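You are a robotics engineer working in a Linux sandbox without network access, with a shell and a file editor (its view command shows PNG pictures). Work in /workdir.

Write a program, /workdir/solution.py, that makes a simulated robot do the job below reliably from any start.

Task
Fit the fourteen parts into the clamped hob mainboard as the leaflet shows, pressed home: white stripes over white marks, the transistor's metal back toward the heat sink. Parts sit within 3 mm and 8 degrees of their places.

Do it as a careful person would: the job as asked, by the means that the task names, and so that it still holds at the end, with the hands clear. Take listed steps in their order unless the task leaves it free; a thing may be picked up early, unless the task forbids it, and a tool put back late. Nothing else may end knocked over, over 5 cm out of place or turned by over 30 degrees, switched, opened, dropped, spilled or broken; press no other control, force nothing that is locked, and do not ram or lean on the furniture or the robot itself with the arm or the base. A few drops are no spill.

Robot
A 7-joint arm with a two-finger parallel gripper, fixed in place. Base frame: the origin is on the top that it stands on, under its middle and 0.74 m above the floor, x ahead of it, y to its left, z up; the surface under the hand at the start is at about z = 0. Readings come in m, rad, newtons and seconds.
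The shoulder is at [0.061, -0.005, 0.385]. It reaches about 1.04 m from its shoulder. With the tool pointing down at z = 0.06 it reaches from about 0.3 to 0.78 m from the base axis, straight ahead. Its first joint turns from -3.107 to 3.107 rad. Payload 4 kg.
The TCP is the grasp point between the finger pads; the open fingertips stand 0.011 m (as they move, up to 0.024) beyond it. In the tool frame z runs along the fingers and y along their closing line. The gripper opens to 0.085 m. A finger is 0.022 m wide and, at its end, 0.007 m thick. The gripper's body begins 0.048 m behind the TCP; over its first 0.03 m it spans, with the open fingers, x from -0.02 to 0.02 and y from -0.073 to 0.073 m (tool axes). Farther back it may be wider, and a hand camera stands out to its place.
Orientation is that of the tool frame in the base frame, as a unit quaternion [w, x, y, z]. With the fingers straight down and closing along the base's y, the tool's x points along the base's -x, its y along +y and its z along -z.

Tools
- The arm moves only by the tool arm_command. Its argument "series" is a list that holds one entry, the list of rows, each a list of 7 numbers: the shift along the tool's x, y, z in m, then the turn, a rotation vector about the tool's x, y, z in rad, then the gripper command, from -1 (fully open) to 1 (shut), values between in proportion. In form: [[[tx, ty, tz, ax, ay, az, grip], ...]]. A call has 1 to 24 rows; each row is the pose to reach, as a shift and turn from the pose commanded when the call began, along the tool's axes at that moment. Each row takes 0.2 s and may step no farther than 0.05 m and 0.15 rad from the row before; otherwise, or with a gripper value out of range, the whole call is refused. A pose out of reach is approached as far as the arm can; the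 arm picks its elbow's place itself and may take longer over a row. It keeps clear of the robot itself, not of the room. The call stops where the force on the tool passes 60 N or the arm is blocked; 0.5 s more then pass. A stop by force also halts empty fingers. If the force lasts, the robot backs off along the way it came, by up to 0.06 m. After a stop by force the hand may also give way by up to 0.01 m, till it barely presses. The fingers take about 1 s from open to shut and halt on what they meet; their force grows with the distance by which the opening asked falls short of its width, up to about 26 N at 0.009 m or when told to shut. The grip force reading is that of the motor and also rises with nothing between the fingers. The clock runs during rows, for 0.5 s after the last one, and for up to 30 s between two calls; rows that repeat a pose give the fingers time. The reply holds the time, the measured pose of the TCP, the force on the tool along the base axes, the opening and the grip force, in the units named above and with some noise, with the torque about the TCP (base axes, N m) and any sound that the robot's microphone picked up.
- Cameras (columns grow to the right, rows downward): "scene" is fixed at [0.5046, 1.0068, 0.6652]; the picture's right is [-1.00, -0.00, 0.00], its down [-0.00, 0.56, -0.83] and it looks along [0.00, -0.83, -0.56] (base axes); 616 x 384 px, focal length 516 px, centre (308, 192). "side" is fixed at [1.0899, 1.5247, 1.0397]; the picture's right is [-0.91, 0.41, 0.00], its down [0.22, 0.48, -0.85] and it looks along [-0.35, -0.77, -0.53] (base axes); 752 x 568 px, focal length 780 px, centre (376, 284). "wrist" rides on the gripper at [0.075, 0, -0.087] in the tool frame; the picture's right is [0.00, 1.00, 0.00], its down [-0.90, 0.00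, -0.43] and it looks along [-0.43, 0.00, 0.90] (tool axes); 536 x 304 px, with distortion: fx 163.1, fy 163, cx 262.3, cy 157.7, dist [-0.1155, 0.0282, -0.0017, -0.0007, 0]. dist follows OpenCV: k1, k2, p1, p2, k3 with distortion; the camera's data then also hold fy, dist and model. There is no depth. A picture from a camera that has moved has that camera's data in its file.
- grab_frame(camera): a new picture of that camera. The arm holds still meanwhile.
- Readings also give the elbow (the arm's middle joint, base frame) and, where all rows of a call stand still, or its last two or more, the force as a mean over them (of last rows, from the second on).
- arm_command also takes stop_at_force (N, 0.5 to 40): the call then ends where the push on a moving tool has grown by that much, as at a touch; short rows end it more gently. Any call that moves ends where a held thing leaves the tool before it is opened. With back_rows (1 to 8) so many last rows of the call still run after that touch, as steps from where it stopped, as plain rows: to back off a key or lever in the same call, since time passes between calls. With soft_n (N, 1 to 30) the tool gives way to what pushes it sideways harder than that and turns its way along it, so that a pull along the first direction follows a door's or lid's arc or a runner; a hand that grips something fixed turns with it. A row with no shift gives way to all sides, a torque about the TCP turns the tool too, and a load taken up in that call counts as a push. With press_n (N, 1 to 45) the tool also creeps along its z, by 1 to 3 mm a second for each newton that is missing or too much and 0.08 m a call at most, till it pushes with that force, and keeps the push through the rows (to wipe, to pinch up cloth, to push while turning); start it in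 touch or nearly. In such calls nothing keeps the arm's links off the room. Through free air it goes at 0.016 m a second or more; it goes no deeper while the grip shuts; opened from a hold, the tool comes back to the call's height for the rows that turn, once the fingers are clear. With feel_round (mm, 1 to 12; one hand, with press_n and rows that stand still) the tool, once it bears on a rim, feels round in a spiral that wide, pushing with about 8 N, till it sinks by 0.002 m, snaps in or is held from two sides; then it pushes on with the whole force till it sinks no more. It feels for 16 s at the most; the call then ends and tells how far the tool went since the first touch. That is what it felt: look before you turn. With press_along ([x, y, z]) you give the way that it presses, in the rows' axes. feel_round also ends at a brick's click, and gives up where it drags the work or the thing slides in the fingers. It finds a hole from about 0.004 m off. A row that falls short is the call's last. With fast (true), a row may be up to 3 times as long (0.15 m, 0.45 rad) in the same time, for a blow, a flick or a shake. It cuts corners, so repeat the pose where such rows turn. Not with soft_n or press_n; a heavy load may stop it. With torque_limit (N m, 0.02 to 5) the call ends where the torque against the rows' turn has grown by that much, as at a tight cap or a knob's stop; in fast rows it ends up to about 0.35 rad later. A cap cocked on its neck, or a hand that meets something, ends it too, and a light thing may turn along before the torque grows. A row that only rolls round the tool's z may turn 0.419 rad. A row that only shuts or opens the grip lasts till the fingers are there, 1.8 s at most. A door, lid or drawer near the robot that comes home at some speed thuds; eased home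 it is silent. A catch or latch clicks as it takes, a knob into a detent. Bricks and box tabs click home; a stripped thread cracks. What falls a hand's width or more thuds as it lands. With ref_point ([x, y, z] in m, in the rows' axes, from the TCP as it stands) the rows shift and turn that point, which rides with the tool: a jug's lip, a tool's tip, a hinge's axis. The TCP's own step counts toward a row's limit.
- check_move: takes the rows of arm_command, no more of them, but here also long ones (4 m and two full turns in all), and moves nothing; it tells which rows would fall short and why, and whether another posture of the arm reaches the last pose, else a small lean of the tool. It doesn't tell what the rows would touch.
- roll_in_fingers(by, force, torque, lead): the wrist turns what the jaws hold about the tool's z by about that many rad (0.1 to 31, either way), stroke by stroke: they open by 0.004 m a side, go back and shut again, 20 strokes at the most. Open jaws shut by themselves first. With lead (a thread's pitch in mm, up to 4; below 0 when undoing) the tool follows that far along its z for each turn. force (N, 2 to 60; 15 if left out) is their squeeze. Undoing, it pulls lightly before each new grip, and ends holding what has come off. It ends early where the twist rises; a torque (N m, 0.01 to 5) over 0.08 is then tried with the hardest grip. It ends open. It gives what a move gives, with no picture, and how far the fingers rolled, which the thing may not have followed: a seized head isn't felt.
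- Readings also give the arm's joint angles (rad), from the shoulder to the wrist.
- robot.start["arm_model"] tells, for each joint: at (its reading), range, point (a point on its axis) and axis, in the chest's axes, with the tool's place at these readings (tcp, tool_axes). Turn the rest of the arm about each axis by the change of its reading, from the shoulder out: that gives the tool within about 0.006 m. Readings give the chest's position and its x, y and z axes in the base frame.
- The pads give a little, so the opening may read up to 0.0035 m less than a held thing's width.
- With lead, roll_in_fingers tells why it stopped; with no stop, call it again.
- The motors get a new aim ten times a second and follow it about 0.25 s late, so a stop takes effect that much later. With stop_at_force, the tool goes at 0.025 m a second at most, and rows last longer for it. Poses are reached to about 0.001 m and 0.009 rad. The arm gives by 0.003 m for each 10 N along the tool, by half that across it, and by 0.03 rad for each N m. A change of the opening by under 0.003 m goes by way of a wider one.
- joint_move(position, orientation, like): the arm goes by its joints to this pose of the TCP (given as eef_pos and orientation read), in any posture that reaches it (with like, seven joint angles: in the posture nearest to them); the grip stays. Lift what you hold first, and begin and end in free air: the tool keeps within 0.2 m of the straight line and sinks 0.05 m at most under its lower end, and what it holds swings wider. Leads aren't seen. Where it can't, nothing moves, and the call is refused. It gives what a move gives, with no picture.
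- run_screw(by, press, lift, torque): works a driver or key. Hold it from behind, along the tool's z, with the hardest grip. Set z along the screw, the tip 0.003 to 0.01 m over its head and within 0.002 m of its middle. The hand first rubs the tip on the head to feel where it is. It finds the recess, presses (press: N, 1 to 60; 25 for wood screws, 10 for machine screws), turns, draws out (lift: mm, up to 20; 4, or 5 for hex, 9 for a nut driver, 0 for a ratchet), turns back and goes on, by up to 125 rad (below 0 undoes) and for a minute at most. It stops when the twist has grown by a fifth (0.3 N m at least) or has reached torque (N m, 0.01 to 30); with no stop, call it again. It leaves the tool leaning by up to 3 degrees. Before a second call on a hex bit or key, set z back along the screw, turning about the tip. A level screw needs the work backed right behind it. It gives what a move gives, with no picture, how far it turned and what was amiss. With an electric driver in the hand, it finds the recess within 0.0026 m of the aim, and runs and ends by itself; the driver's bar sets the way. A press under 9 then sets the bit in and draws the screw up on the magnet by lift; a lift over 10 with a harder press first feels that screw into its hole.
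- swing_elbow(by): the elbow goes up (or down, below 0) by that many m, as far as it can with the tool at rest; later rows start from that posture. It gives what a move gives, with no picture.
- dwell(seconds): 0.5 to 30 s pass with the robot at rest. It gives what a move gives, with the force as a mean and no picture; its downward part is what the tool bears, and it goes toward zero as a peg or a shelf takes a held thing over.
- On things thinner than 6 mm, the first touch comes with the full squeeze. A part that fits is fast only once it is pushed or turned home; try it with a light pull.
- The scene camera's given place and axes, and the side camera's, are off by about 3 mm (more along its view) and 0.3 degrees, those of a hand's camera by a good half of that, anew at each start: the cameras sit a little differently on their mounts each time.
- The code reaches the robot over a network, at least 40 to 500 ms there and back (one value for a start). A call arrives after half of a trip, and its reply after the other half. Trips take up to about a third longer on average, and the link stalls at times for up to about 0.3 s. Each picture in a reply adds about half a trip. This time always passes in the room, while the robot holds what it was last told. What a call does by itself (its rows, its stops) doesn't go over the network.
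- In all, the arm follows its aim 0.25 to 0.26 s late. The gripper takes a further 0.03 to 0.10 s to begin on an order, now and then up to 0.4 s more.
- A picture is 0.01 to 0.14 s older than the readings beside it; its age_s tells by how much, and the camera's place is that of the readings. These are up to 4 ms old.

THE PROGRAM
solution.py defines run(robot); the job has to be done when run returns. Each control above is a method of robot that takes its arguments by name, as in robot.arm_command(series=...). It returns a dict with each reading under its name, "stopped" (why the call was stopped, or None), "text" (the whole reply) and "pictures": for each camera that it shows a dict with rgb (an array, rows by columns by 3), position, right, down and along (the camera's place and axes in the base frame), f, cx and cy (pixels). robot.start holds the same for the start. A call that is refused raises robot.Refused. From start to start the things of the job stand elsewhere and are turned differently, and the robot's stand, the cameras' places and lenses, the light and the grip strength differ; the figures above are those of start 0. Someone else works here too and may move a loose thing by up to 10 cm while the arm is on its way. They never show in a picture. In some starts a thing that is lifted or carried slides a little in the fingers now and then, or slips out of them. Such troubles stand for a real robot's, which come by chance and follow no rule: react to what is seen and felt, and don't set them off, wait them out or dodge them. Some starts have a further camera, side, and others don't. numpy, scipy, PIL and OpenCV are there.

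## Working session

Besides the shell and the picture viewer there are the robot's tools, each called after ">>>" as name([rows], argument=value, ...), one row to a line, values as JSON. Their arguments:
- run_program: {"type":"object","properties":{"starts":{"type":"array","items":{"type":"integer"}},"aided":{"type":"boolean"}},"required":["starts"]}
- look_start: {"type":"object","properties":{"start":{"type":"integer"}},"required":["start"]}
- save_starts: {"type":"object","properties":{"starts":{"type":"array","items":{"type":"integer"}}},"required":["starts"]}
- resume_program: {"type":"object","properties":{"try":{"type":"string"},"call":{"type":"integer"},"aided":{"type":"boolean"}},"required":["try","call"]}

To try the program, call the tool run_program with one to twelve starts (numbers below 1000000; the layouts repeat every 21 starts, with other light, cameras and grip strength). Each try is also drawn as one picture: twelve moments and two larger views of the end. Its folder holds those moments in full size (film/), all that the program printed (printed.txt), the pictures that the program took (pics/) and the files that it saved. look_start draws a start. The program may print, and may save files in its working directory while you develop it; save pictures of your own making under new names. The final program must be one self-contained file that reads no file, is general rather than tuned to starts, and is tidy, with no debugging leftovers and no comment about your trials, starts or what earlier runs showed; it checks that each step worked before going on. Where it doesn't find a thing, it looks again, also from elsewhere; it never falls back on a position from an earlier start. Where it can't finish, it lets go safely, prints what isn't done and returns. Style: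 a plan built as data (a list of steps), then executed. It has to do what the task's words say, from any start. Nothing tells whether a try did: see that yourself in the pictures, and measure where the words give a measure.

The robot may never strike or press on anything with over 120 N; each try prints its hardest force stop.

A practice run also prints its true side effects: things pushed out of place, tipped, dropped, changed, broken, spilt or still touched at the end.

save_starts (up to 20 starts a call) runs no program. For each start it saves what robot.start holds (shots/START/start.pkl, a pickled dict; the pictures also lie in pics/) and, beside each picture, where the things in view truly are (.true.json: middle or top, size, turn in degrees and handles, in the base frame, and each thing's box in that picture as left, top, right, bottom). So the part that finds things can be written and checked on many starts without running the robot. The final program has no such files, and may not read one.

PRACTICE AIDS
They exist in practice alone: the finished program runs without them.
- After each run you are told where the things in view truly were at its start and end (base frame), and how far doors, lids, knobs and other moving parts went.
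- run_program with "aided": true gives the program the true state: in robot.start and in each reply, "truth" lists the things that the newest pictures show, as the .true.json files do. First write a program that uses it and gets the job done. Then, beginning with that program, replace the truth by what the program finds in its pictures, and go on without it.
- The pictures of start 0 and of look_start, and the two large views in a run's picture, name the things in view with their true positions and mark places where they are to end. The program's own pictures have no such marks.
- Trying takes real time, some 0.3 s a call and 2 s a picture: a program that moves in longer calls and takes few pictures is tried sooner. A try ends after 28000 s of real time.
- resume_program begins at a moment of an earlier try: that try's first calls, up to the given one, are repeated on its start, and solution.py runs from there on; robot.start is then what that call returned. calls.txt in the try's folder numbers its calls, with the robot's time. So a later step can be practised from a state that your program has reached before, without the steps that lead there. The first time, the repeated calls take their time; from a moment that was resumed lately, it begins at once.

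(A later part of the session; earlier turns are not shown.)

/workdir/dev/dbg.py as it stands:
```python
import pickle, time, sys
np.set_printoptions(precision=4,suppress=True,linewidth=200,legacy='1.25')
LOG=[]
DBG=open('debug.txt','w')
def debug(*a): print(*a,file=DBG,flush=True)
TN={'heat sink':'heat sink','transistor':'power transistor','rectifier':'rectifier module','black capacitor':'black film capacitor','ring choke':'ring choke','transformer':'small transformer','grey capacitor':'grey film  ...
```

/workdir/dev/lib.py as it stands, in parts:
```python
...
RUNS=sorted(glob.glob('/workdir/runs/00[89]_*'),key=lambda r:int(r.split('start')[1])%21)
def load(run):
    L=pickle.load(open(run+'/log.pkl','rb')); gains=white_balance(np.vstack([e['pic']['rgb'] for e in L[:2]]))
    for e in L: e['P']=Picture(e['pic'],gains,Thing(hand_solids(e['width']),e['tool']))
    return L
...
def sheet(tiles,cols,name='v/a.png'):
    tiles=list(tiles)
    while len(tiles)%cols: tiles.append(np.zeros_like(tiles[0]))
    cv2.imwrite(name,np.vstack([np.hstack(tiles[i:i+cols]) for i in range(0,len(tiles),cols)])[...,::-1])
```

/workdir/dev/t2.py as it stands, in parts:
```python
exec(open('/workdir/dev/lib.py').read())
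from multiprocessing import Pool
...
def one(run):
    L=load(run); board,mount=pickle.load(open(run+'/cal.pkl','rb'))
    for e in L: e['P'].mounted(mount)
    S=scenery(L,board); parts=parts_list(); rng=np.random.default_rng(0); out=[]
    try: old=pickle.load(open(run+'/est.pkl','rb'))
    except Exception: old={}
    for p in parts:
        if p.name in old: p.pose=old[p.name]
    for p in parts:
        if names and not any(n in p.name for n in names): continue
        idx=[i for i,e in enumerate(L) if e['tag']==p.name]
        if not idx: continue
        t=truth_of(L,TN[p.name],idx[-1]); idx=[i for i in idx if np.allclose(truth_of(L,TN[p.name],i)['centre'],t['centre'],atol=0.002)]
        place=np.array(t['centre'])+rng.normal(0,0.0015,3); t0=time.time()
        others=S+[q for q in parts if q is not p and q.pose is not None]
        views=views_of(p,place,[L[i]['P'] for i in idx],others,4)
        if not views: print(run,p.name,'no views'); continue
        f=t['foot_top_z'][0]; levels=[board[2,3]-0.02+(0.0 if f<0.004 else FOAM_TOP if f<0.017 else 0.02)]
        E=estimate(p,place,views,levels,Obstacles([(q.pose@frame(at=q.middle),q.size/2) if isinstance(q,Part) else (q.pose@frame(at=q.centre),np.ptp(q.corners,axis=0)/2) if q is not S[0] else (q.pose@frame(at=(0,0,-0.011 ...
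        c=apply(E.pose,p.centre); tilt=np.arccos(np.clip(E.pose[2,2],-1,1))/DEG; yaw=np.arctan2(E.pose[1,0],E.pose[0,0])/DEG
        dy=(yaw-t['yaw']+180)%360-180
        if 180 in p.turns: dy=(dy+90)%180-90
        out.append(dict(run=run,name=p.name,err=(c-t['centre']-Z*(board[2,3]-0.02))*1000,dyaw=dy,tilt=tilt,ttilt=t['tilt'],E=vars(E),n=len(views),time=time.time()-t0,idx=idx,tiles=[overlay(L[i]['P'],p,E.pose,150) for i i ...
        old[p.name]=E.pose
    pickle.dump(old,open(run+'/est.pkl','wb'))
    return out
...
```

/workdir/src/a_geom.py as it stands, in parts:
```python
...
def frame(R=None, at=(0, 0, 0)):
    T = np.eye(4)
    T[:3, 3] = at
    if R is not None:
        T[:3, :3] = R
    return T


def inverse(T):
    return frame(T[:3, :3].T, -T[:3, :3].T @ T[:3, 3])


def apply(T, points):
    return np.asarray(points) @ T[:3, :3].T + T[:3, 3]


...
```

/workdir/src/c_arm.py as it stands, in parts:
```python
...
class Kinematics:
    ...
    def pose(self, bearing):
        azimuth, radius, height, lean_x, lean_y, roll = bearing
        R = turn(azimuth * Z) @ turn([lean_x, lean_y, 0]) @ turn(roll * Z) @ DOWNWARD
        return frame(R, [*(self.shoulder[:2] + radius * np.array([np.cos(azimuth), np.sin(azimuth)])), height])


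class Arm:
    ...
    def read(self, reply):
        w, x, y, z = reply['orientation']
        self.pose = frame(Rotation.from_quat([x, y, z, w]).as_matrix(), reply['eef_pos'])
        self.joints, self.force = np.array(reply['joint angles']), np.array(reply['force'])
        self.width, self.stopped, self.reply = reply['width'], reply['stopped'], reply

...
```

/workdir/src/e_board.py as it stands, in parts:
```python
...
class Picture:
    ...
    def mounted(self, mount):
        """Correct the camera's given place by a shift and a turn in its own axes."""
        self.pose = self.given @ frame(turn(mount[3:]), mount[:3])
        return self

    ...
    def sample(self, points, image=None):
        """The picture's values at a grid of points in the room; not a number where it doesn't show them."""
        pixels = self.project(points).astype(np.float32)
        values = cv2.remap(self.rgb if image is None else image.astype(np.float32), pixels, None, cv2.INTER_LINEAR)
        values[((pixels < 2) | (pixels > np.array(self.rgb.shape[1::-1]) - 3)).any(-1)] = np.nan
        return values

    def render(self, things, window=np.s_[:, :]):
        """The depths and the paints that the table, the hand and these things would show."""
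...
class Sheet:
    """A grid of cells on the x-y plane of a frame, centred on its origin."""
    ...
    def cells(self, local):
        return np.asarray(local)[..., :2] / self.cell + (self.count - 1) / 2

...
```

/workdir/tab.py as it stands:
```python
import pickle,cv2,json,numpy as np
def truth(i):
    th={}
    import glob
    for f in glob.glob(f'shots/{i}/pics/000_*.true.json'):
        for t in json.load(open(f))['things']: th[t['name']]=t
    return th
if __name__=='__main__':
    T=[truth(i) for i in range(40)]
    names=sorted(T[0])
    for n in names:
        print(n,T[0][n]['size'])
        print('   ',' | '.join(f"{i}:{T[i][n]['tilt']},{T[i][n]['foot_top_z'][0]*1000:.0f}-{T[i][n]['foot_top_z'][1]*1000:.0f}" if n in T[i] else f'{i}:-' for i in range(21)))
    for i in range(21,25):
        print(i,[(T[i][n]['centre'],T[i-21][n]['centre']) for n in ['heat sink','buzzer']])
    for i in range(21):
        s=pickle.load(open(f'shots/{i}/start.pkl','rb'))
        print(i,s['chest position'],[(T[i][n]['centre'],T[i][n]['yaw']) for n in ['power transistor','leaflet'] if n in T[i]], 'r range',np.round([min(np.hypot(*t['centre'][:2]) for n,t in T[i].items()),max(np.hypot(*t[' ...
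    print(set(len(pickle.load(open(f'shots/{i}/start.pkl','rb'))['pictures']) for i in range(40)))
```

View /workdir/start0/pics/000_scene.png

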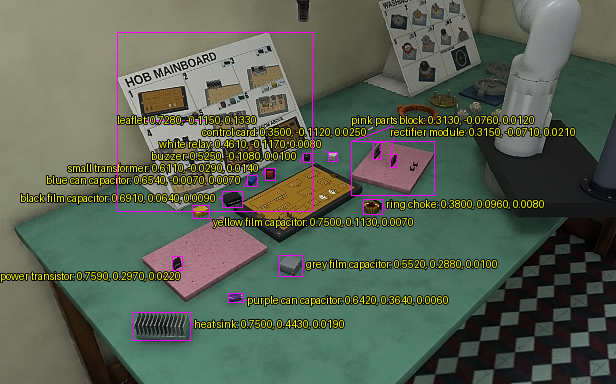

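View /workdir/start0/pics/000_wrist.png

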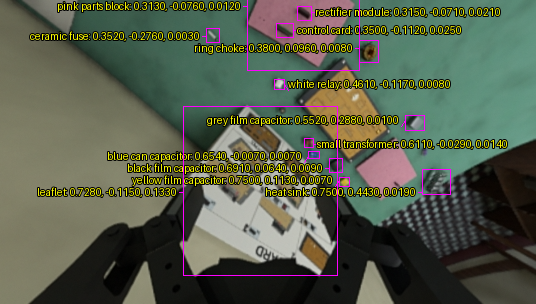

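```bash
cd /workdir && cat > dev/s0.py <<'E'
exec(open('/workdir/dev/lib.py').read())
tiles=[]
for run in [r for r in RUNS if r.split('start')[1] in sys.argv[1].split(',')]:
    L=load(run); board,mount=pickle.load(open(run+'/cal.pkl','rb'))
    Ps=[e['P'].mounted(mount) for e in L if e['tag'] in('b0','cal','survey')]
    sh=Sheet(board@frame(at=(0.05,0.03,-0.02)),(1.5,0.9),0.002)
    acc=[];w=[]
    for P in Ps:
        d,pa=P.render([]); ok=P.sample(sh.points,(pa=='table').astype(np.float32)); c=P.sample(sh.points)
        v=P.pose[:3,3]-sh.points; dist=np.linalg.norm(v,axis=-1)
        acc.append(np.nan_to_num(c)); w.append(np.where(ok>0.99,v[...,2]/dist**3*v[...,2]/dist,0))
    k=np.argmax(w,0); im=np.take_along_axis(np.array(acc),k[None,...,None],0)[0]*(np.max(w,0)>0)[...,None]
    im=np.ascontiguousarray(np.clip(255*(im/200)**0.75,0,255).astype(np.uint8)[::-1])
    for P in Ps:
        x,y=sh.cells(apply(inverse(sh.pose),P.pose[:3,3])); cv2.circle(im,(int(x),im.shape[0]-int(y)),3,(255,0,0),-1)
    x,y=sh.cells(apply(inverse(sh.pose),np.array([0.06,0,0]))); cv2.circle(im,(int(x),im.shape[0]-int(y)),8,(0,0,255),-1)
    cv2.putText(im,run.split('start')[1],(5,20),0,0.7,(255,255,0),2); tiles.append(im)
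sheet(tiles,2)
E
python3 dev/s0.py 1,2,3,7,9,10
```

```text
(no output)
```

View /workdir/v/a.png

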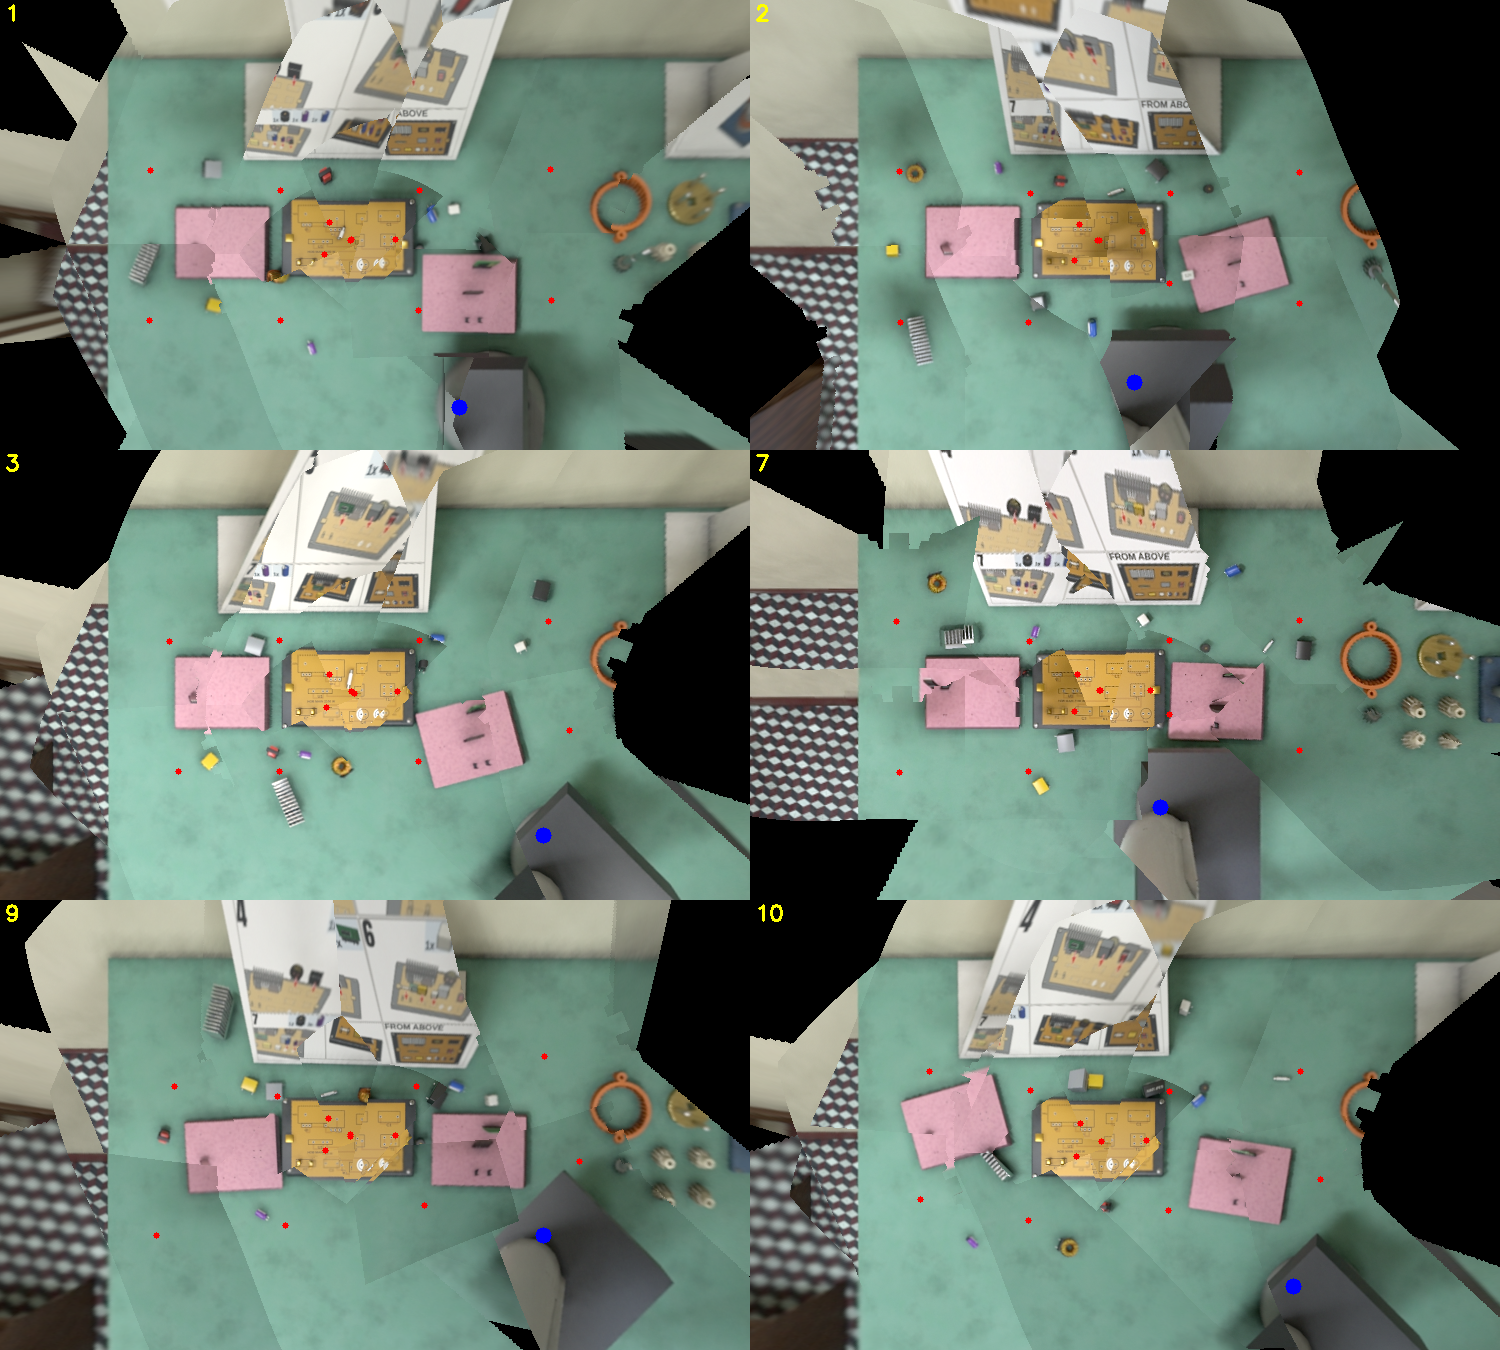

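```bash
cd /workdir && df -h . | tail -1; du -sh runs; ls runs/009_start6 runs/009_start6/pics | head -20; head -5 runs/009_start6/calls.txt | cut -c1-300; cat runs/009_start6/pics/$(ls runs/009_start6/pics | grep json | sed -n 8p) | head -c 900; echo; grep -v '^GO\|^time\|^The\|side scores' runs/007_start4/printed.txt | cut -c1-170 | sed -n 1,75p
cat > dev/s1.py <<'E'
exec(open('/workdir/dev/lib.py').read())
run=RUNS[0]; L=load(run); board,mount=pickle.load(open(run+'/cal.pkl','rb'))
P=L[4]['P'].mounted(mount); sh=Sheet(board,(0.26,0.16),0.00025)
im=np.clip(255*(np.nan_to_num(P.sample(sh.points))/200)**0.75,0,255).astype(np.uint8)[::-1]; sheet([im],1)
E
python3 dev/s1.py
```

```text
/dev/vda        252G  2.8G   79G   4% /
1.2G	runs
runs/009_start6:
cal.pkl
calls.txt
debug.txt
est.pkl
film
film.png
log.pkl
pics
printed.txt
solution.py

runs/009_start6/pics:
000_scene.json
000_scene.png
000_side.json
000_side.png
000_wrist.json
000_wrist.png
004_wrist.json
1 1.6 s arm_command
2 3.8 s arm_command
3 4.7 s arm_command
4 4.9 s grab_frame
5 8.6 s arm_command
{"position": [0.2693, -0.3656, 0.1583], "right": [0.379, -0.9255, 0.0015], "down": [-0.6717, -0.274, 0.6883], "along": [-0.6366, -0.2618, -0.7254], "f": 163.1, "cx": 262.3, "cy": 157.7, "fy": 163.0, "dist": [-0.1155, 0.0282, -0.0017, -0.0007, 0], "model": "radial", "age_s": 0.031}
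MODE 1
   view 31 [-0.0184  0.0253] [0.1065 0.1134]
   view 32 [0.0751 0.0992] [0.0902 0.1088]
   view 32 [ 0.0043 -0.1129] [0.0615 0.1129]
   view 31 [-0.0357  0.0165] [0.0466 0.0525]
board [ 0.2294 -0.2819  0.021   3.1397] [ 0.0004 -0.0005  0.0007 -0.003  -0.0047 -0.0012]
  30.2 ===== heat sink
  30.2   check failed [-0.675  0.703  0.311  2.267  2.337 -0.279  2.337] [-0.7866  0.9631  0.      1.5987 -0.      0.5798 -0.    ] would fall short: row 17 (row 17: joint
  43.2   jump True
  46.4   direct (np.float64(12.24), np.float64(4.26), np.float64(0.028), 0, array([0.    , 0.    , 0.0306])) 4.49 {'name': 'heat sink', 'centre': [0.462, -0.403, 0.019], 
  62.5   at grasp True [-1.     0.1   -0.635] [-0.7  1.4  2.3]
  64.1   shut 0.0257 0.028 27.3 [-0.9  0.7  4.1] [ 0.    -0.2    0.065]
  65.2   lifted False 0.0 stopped in row 3: the held thing left the tool; the commanded pose is now the measured one
  73.9   go failed time: 73.9
eef_pos: [0.2814, -0.3223, 0.0695]
orientation: [-0.003, 1.0, -0.002, -0.003]
force: [-1.1, -0.1, -0.1]
wrist_torque: [-0.02, -0.02, -0.03]
width: 0.0
grasp_force: 32.0
joint angles: [-1.07
  77.0   jump True
  83.5   above [ 0.9 -0.1  9.2] F [ 0.1 -0.2 -0.3] w 0.0 |  []
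  86.7   touch [ 0.6  0.4 -1.9] F [-0.1 -0.6 -0.5] w 0.0 |  []
  89.0   press6 [ 0.2  1.  -8. ] F [ 0.8 -0.4  4.7] w 0.0 |  []
  90.8   press10 [ 0.2  1.  -8. ] F [ 1.7 -2.1  9.5] w 0.0 |  []
  92.6   press16 [ 0.2  1.  -8.1] F [ 2.7 -3.  15.9] w 0.0 |  []
  94.5   press25 [ 0.2  1.  -8.1] F [ 3.9 -3.9 23.7] w 0.0 |  []
  95.6   ease [ 0.2  1.  -8. ] F [ 0.1 -1.1  4.8] w 0.0 |  []
  96.6   ease [ 0.2  1.  -8. ] F [ 0.3 -0.9  0. ] w 0.0 |  []
  97.6   pull [ 0.1  1.1 -5.8] F [ 0.2 -0.8 -0.5] w 0.0 |  []
  98.6   back [ 0.1  1.1 -7.7] F [-0.9 -0.3  0.1] w 0.0 |  []
 101.6   RESULT heat sink [-161.9   89.7  -20. ] yaw -163 tilt 90
 101.6 ===== transistor
 105.5   go failed time: 105.5
eef_pos: [0.4806, -0.2471, 0.0442]
orientation: [-0.001, 0.965, -0.263, 0.001]
force: [0.3, 0.1, 0.7]
wrist_torque: [-0.01, 0.03, 0.04]
width: 0.0324
grasp_force: 0.1
joint angles: [-0.433
 108.5   jump True
 111.7   direct (np.float64(11.45), np.float64(3.46), np.float64(0.016), 0, array([ 0.    , -0.007 ,  0.0262])) 0.43 {'name': 'power transistor', 'centre': [0.525, -0.275
 120.7   at grasp True [-0.1117 -0.0829  0.2343] [ 0.3 -0.1 -0.2]
 122.1   shut 0.016 0.016 39.9 [-0.5  0.8 -0.1] [-0.1117 -0.0829  0.1343]
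 123.5   lifted True 0.016 None
 131.2   above [ 0.2 -0.2  9.4] F [-0.1 -0.1 -0.3] w 0.016 |  []
 133.0   touch [-0.5 -0.6  6.7] F [-2.6 -1.3  0.6] w 0.016 |  []
 135.4   press6 [-0.5 -0.4  3.4] F [-1.3 -2.7  5.3] w 0.016 |  []
 137.2   press10 [-0.6 -0.3 -0.5] F [-1.  -3.2  9.4] w 0.016 |  ['heard:snap']
 139.0   press16 [-0.6 -0.4 -0.6] F [ 0.9 -5.6 17.2] w 0.016 |  []
 140.8   press25 [-0.6 -0.4 -0.7] F [ 1.3 -5.8 24.5] w 0.016 |  []
 141.9   ease [-0.6 -0.3 -0.5] F [-3.2 -1.8  3.2] w 0.016 |  []
 142.9   ease [-0.5 -0.3 -0.5] F [-3.4 -1.7 -0.3] w 0.016 |  []
 143.9   pull [-0.5 -0.3 -0.5] F [-5.4 -0.5 -4.9] w 0.016 |  []
 145.0   back [-0.5 -0.3 -0.5] F [-4.2 -2.4  2.4] w 0.016 |  []
 148.2   RESULT transistor [-0.7 -0.1 -0.5] yaw 0 tilt 0
 148.2 ===== rectifier
 152.5   go failed time: 152.5
eef_pos: [0.0097, -0.1928, 0.0605]
orientation: [0.119, -0.607, 0.78, 0.095]
force: [-0.3, -0.5, 0.5]
wrist_torque: [-0.01, -0.03, -0.02]
width: 0.0208
grasp_force: 0.1
joint angles: [-1.7
 155.2   jump True
 158.1   direct (np.float64(9.64), np.float64(2.37), np.float64(0.03), -15, array([ 0.    , -0.0052,  0.0329])) 0.12 {'name': 'rectifier module', 'centre': [0.001, -0.231
 164.9   at grasp True [ 0.6255 -0.137  -0.029 ] [0.1 0.3 0. ]
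 166.3   shut 0.0299 0.03 39.9 [-0.4 -0.1  0. ] [-0.0745  0.263   0.071 ]
 167.7   lifted True 0.0299 None
 175.9   above [0.2 0.2 9. ] F [-0.1 -0.  -0.5] w 0.0299 |  []
 178.2   touch [ 0.  -0.6  3.9] F [ 0.6 -0.4  0.2] w 0.0299 |  []
 180.6   press6 [-0.3 -0.2  2.1] F [-1.  -2.2  5.7] w 0.0299 |  []
```

View /workdir/v/a.png

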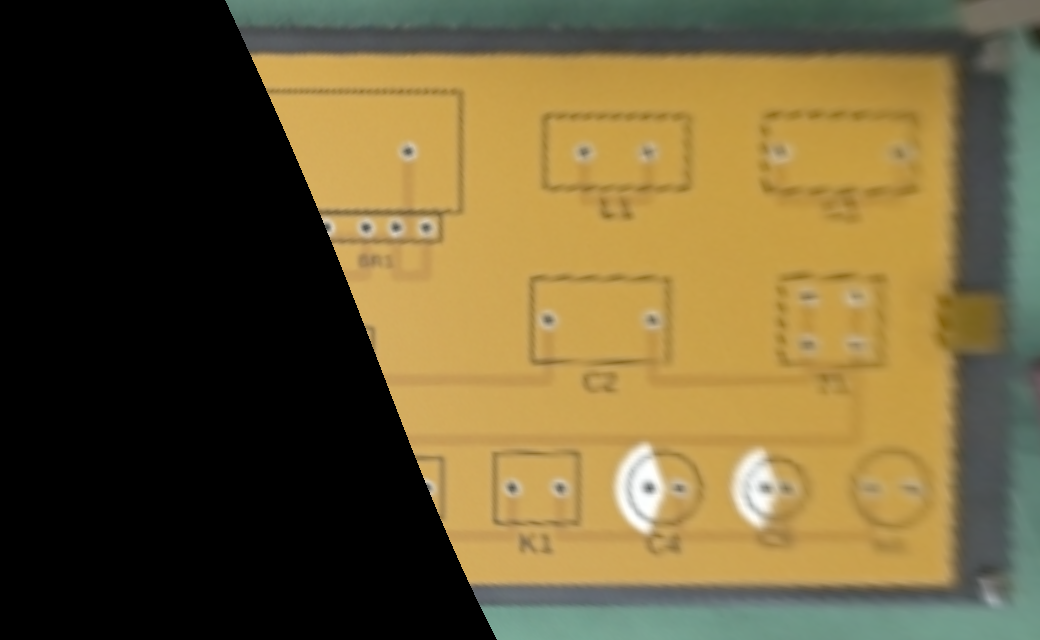

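```bash
cd /workdir && for s in 0 12 18; do echo "--- $s"; grep -v '^GO\|^time\|^The\|side scores\|^eef\|^orient\|^force\|^wrist\|^width\|^grasp\|^joint\|ease\|back\|go failed\|jump\|check failed' runs/007_start$s/printed.txt | cut -c1-130 | awk '/=====/{p=($0~/heat sink/)} p'; done; echo; for s in 0 4 12 18; do grep -h 'RESULT\|lifted False' runs/007_start$s/printed.txt | cut -c8-90 | sed 's/RESULT//' | tr -s ' ' | tr '\n' ';'; echo; done; cat dev/fake.py
```

```text
--- 0
  51.5 ===== heat sink
  60.5   direct None 0.29 {'name': 'heat sink', 'centre': [0.75, 0.443, 0.019], 'size': [0.08, 0.028, 0.038], 'yaw': -2.0, 'tilt':
  60.5   stage to [0.4603 0.2032 0.006 ]
  82.9   at grasp True [0.413  0.2446 2.4257] [-0.4  2.2  6.4]
  84.9   shut 0.0 0.028 21.1 [0.6 0.1 0. ] [-0.687  -2.9554 -3.5743]
  88.0   no staging
--- 12
  43.2 ===== heat sink
  54.6   direct (np.float64(12.26), np.float64(4.26), np.float64(0.028), 0, array([0.    , 0.    , 0.0306])) 4.44 {'name': 'heat s
  68.6   at grasp True [-1.7    0.7   -2.335] [-0.5 -0.6 -0.2]
  70.4   shut 0.0 0.028 25.4 [-0.4  0.3  0.7] [-1.8    0.8   -2.535]
  78.7   direct None 0.05 {'name': 'heat sink', 'centre': [0.561, -0.04, 0.04], 'size': [0.08, 0.028, 0.038], 'yaw': -76.0, 'tilt'
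  78.7   stage to [ 0.6004 -0.1825  0.014 ]
  93.8   at grasp True [ 0.7891 -0.2258 -0.415 ] [ 0.9 -0.3  0.8]
  95.6   shut 0.0001 0.032 25.6 [0.1 0.9 0.1] [ 0.6891 -0.2258 -0.515 ]
  98.4   no staging
--- 18
  44.8 ===== heat sink
  56.6   direct (np.float64(12.26), np.float64(4.26), np.float64(0.028), 0, array([0.    , 0.    , 0.0306])) 3.48 {'name': 'heat s
  68.7   at grasp True [ 0.1   -0.1   -0.235] [-0.5  0.5 -0.7]
  70.4   shut 0.028 0.028 39.7 [ 0.2 -0.8  3.7] [ 1.    -1.6    2.765]
  72.0   lifted True 0.028 None
  82.4   above [0.7 0.4 9.6] F [-0.7 -0.6 -1.1] w 0.028 |  []
  85.8   touch [-0.1  0.1  1.1] F [0.5 0.1 0.5] w 0.028 |  []
 103.9   feel [1.  0.3 0.8] F [2.6 1.7 8. ] w 0.028 |  []
 107.0   pull [ 0.7 -2.2  2.9] F [ 0.1  0.1 -1.1] w 0.028 |  []
 111.8   RESULT heat sink [-25.1   3.7  -0.8] yaw -360 tilt 17

 transistor [-0.4 0.3 0.2] yaw -360 tilt 0; rectifier [ 0.3 0.2 -0.3] yaw -360 tilt 1; black capacitor [-0.4 -0. -0.3] yaw -180 tilt 0; ring choke [-1. 0.1 -0.3] yaw -180 tilt 0; transformer [-0.6 0.3 0.2] yaw -360 tilt 0; grey capacitor [-0.6 0.4 -0.3] yaw -180 tilt 0; control card [-1.1 0.2 -0.3] yaw -360 tilt 1; relay [-0.3 0. -0.3] yaw -180 tilt 0; yellow capacitor [-0.4 0.1 0.7] yaw -360 tilt 1; fuse [-0.5 0.2 11.6] yaw -180 tilt 1; buzzer [-0.2 -0.2 -0.3] yaw -360 tilt 1; purple can [-0.9 -0.1 0.2] yaw -360 tilt 1; blue can [ 0.3 -0.1 0.2] yaw -360 tilt 0;
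 lifted False 0.0 stopped in row 3: the held thing left the tool; the commanded po; heat sink [-161.9 89.7 -20. ] yaw -163 tilt 90; transistor [-0.7 -0.1 -0.5] yaw 0 tilt 0; rectifier [-0.7 0. -1. ] yaw 0 tilt 0; black capacitor [-0.7 0.2 -1. ] yaw -180 tilt 0; transformer [-0.6 0.2 -0.5] yaw -180 tilt 1; grey capacitor [-0.6 0.1 0. ] yaw 0 tilt 1; control card [-0.6 -0. -1. ] yaw 0 tilt 0; fuse [-0.6 -0.1 10.9] yaw 0 tilt 71; buzzer [0.4 0.2 0. ] yaw 0 tilt 0; purple can [-0.6 0.2 -0.5] yaw 0 tilt 1; blue can [-0.6 0.1 -0.5] yaw -360 tilt 0;
 transistor [ 0.2 -0.3 0.5] yaw 0 tilt 1; rectifier [ 0.2 -0.2 1. ] yaw 0 tilt 1; black capacitor [ 0.1 -0.1 2. ] yaw 0 tilt 0; transformer [ 0.2 -0.1 0.5] yaw 0 tilt 0; grey capacitor [ 0.2 -0.2 1. ] yaw 0 tilt 1; control card [ 0.2 -0.2 0. ] yaw 0 tilt 1; relay [ 0.2 -0.2 2. ] yaw -180 tilt 1; fuse [ 0.2 -0.3 10.9] yaw 0 tilt 1; buzzer [ 0.2 -0.1 1. ] yaw 0 tilt 0; purple can [ 3.2 -4.1 -1.5] yaw -2 tilt 90;
 heat sink [-25.1 3.7 -0.8] yaw -360 tilt 17; transistor [-0.1 0.7 -3.3] yaw 0 tilt 0; rectifier [-0.1 0.5 -4.8] yaw 0 tilt 1; black capacitor [ 0.9 -1.8 1.2] yaw 0 tilt 180; transformer [-0.2 0.2 -4.3] yaw -180 tilt 0; grey capacitor [2.8 0.4 1.2] yaw -360 tilt 180; control card [-0.2 0.6 -3.8] yaw 0 tilt 1; yellow capacitor [-0.3 0.5 -3.8] yaw 0 tilt 1; fuse [-0.3 0.7 7. ] yaw 0 tilt 2; buzzer [-0.3 0.2 -3.8] yaw 0 tilt 1; blue can [-0.3 0.4 -4.3] yaw 0 tilt 1;
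import pickle,sys,numpy as np
sys.path.insert(0,'/workdir')
from tab import truth
exec(open('/workdir/solution.py').read())
class Fake:
    class Refused(Exception): pass
    def __init__(s,i):
        s.start=pickle.load(open(f'/workdir/shots/{i}/start.pkl','rb')); s.start['truth']=list(truth(i).values())
B=pickle.load(open('/workdir/dev/boards.pkl','rb'))
for i in map(int,sys.argv[1:]):
    J=Job(Fake(i)); x,y,a=B[i]; J.board=frame(turn(a*Z),(x,y,0.021))
    t=J.T['leaflet']; R=turn(t['yaw']*DEG*Z)
    J.fixed.append((frame(R,np.array(t['centre'])+R@[0,0.05,0])@frame(turn(-27*DEG*X)),np.array([0.215,0.06,0.16])))
    J.fixed.append((J.board@frame(at=(0,0,-0.02)),np.array([0.127,0.075,0.02])))
    for n,dx in (('power transistor',0.062),('rectifier module',0.005)):
        t=J.T[n]; R=turn(t['yaw']*DEG*Z); J.fixed.append((frame(R,np.r_[t['centre'][:2],0]+R@[dx,0,0]),np.array([0.095,0.073,0.014])))
    for p in J.parts:
        if TN[p.name] in J.T: p.pose=J.truth_pose(p)
    def pk(p,g): print('   staged ok',round(g.hold,2)); return False
    J.pick=pk
    for p in J.parts:
        if p.pose is None: continue
        t=time.time(); d=J.direct(p,p.pose,J.obstacles(p)); print(i,p.name,J.T[TN[p.name]]['tilt'],d and (round(d[0],2),round(d[1].hold,2),d[1].width,d[3],(d[1].hand[:3,3]+d[1].hand[:3,2]*fingertip(d[1].width))*1000),round(time.time()-t,2))
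        if not d: t=time.time(); J.stage(p); print('   ',round(time.time()-t,1))
        p.pose=J.seat(p,0)
```

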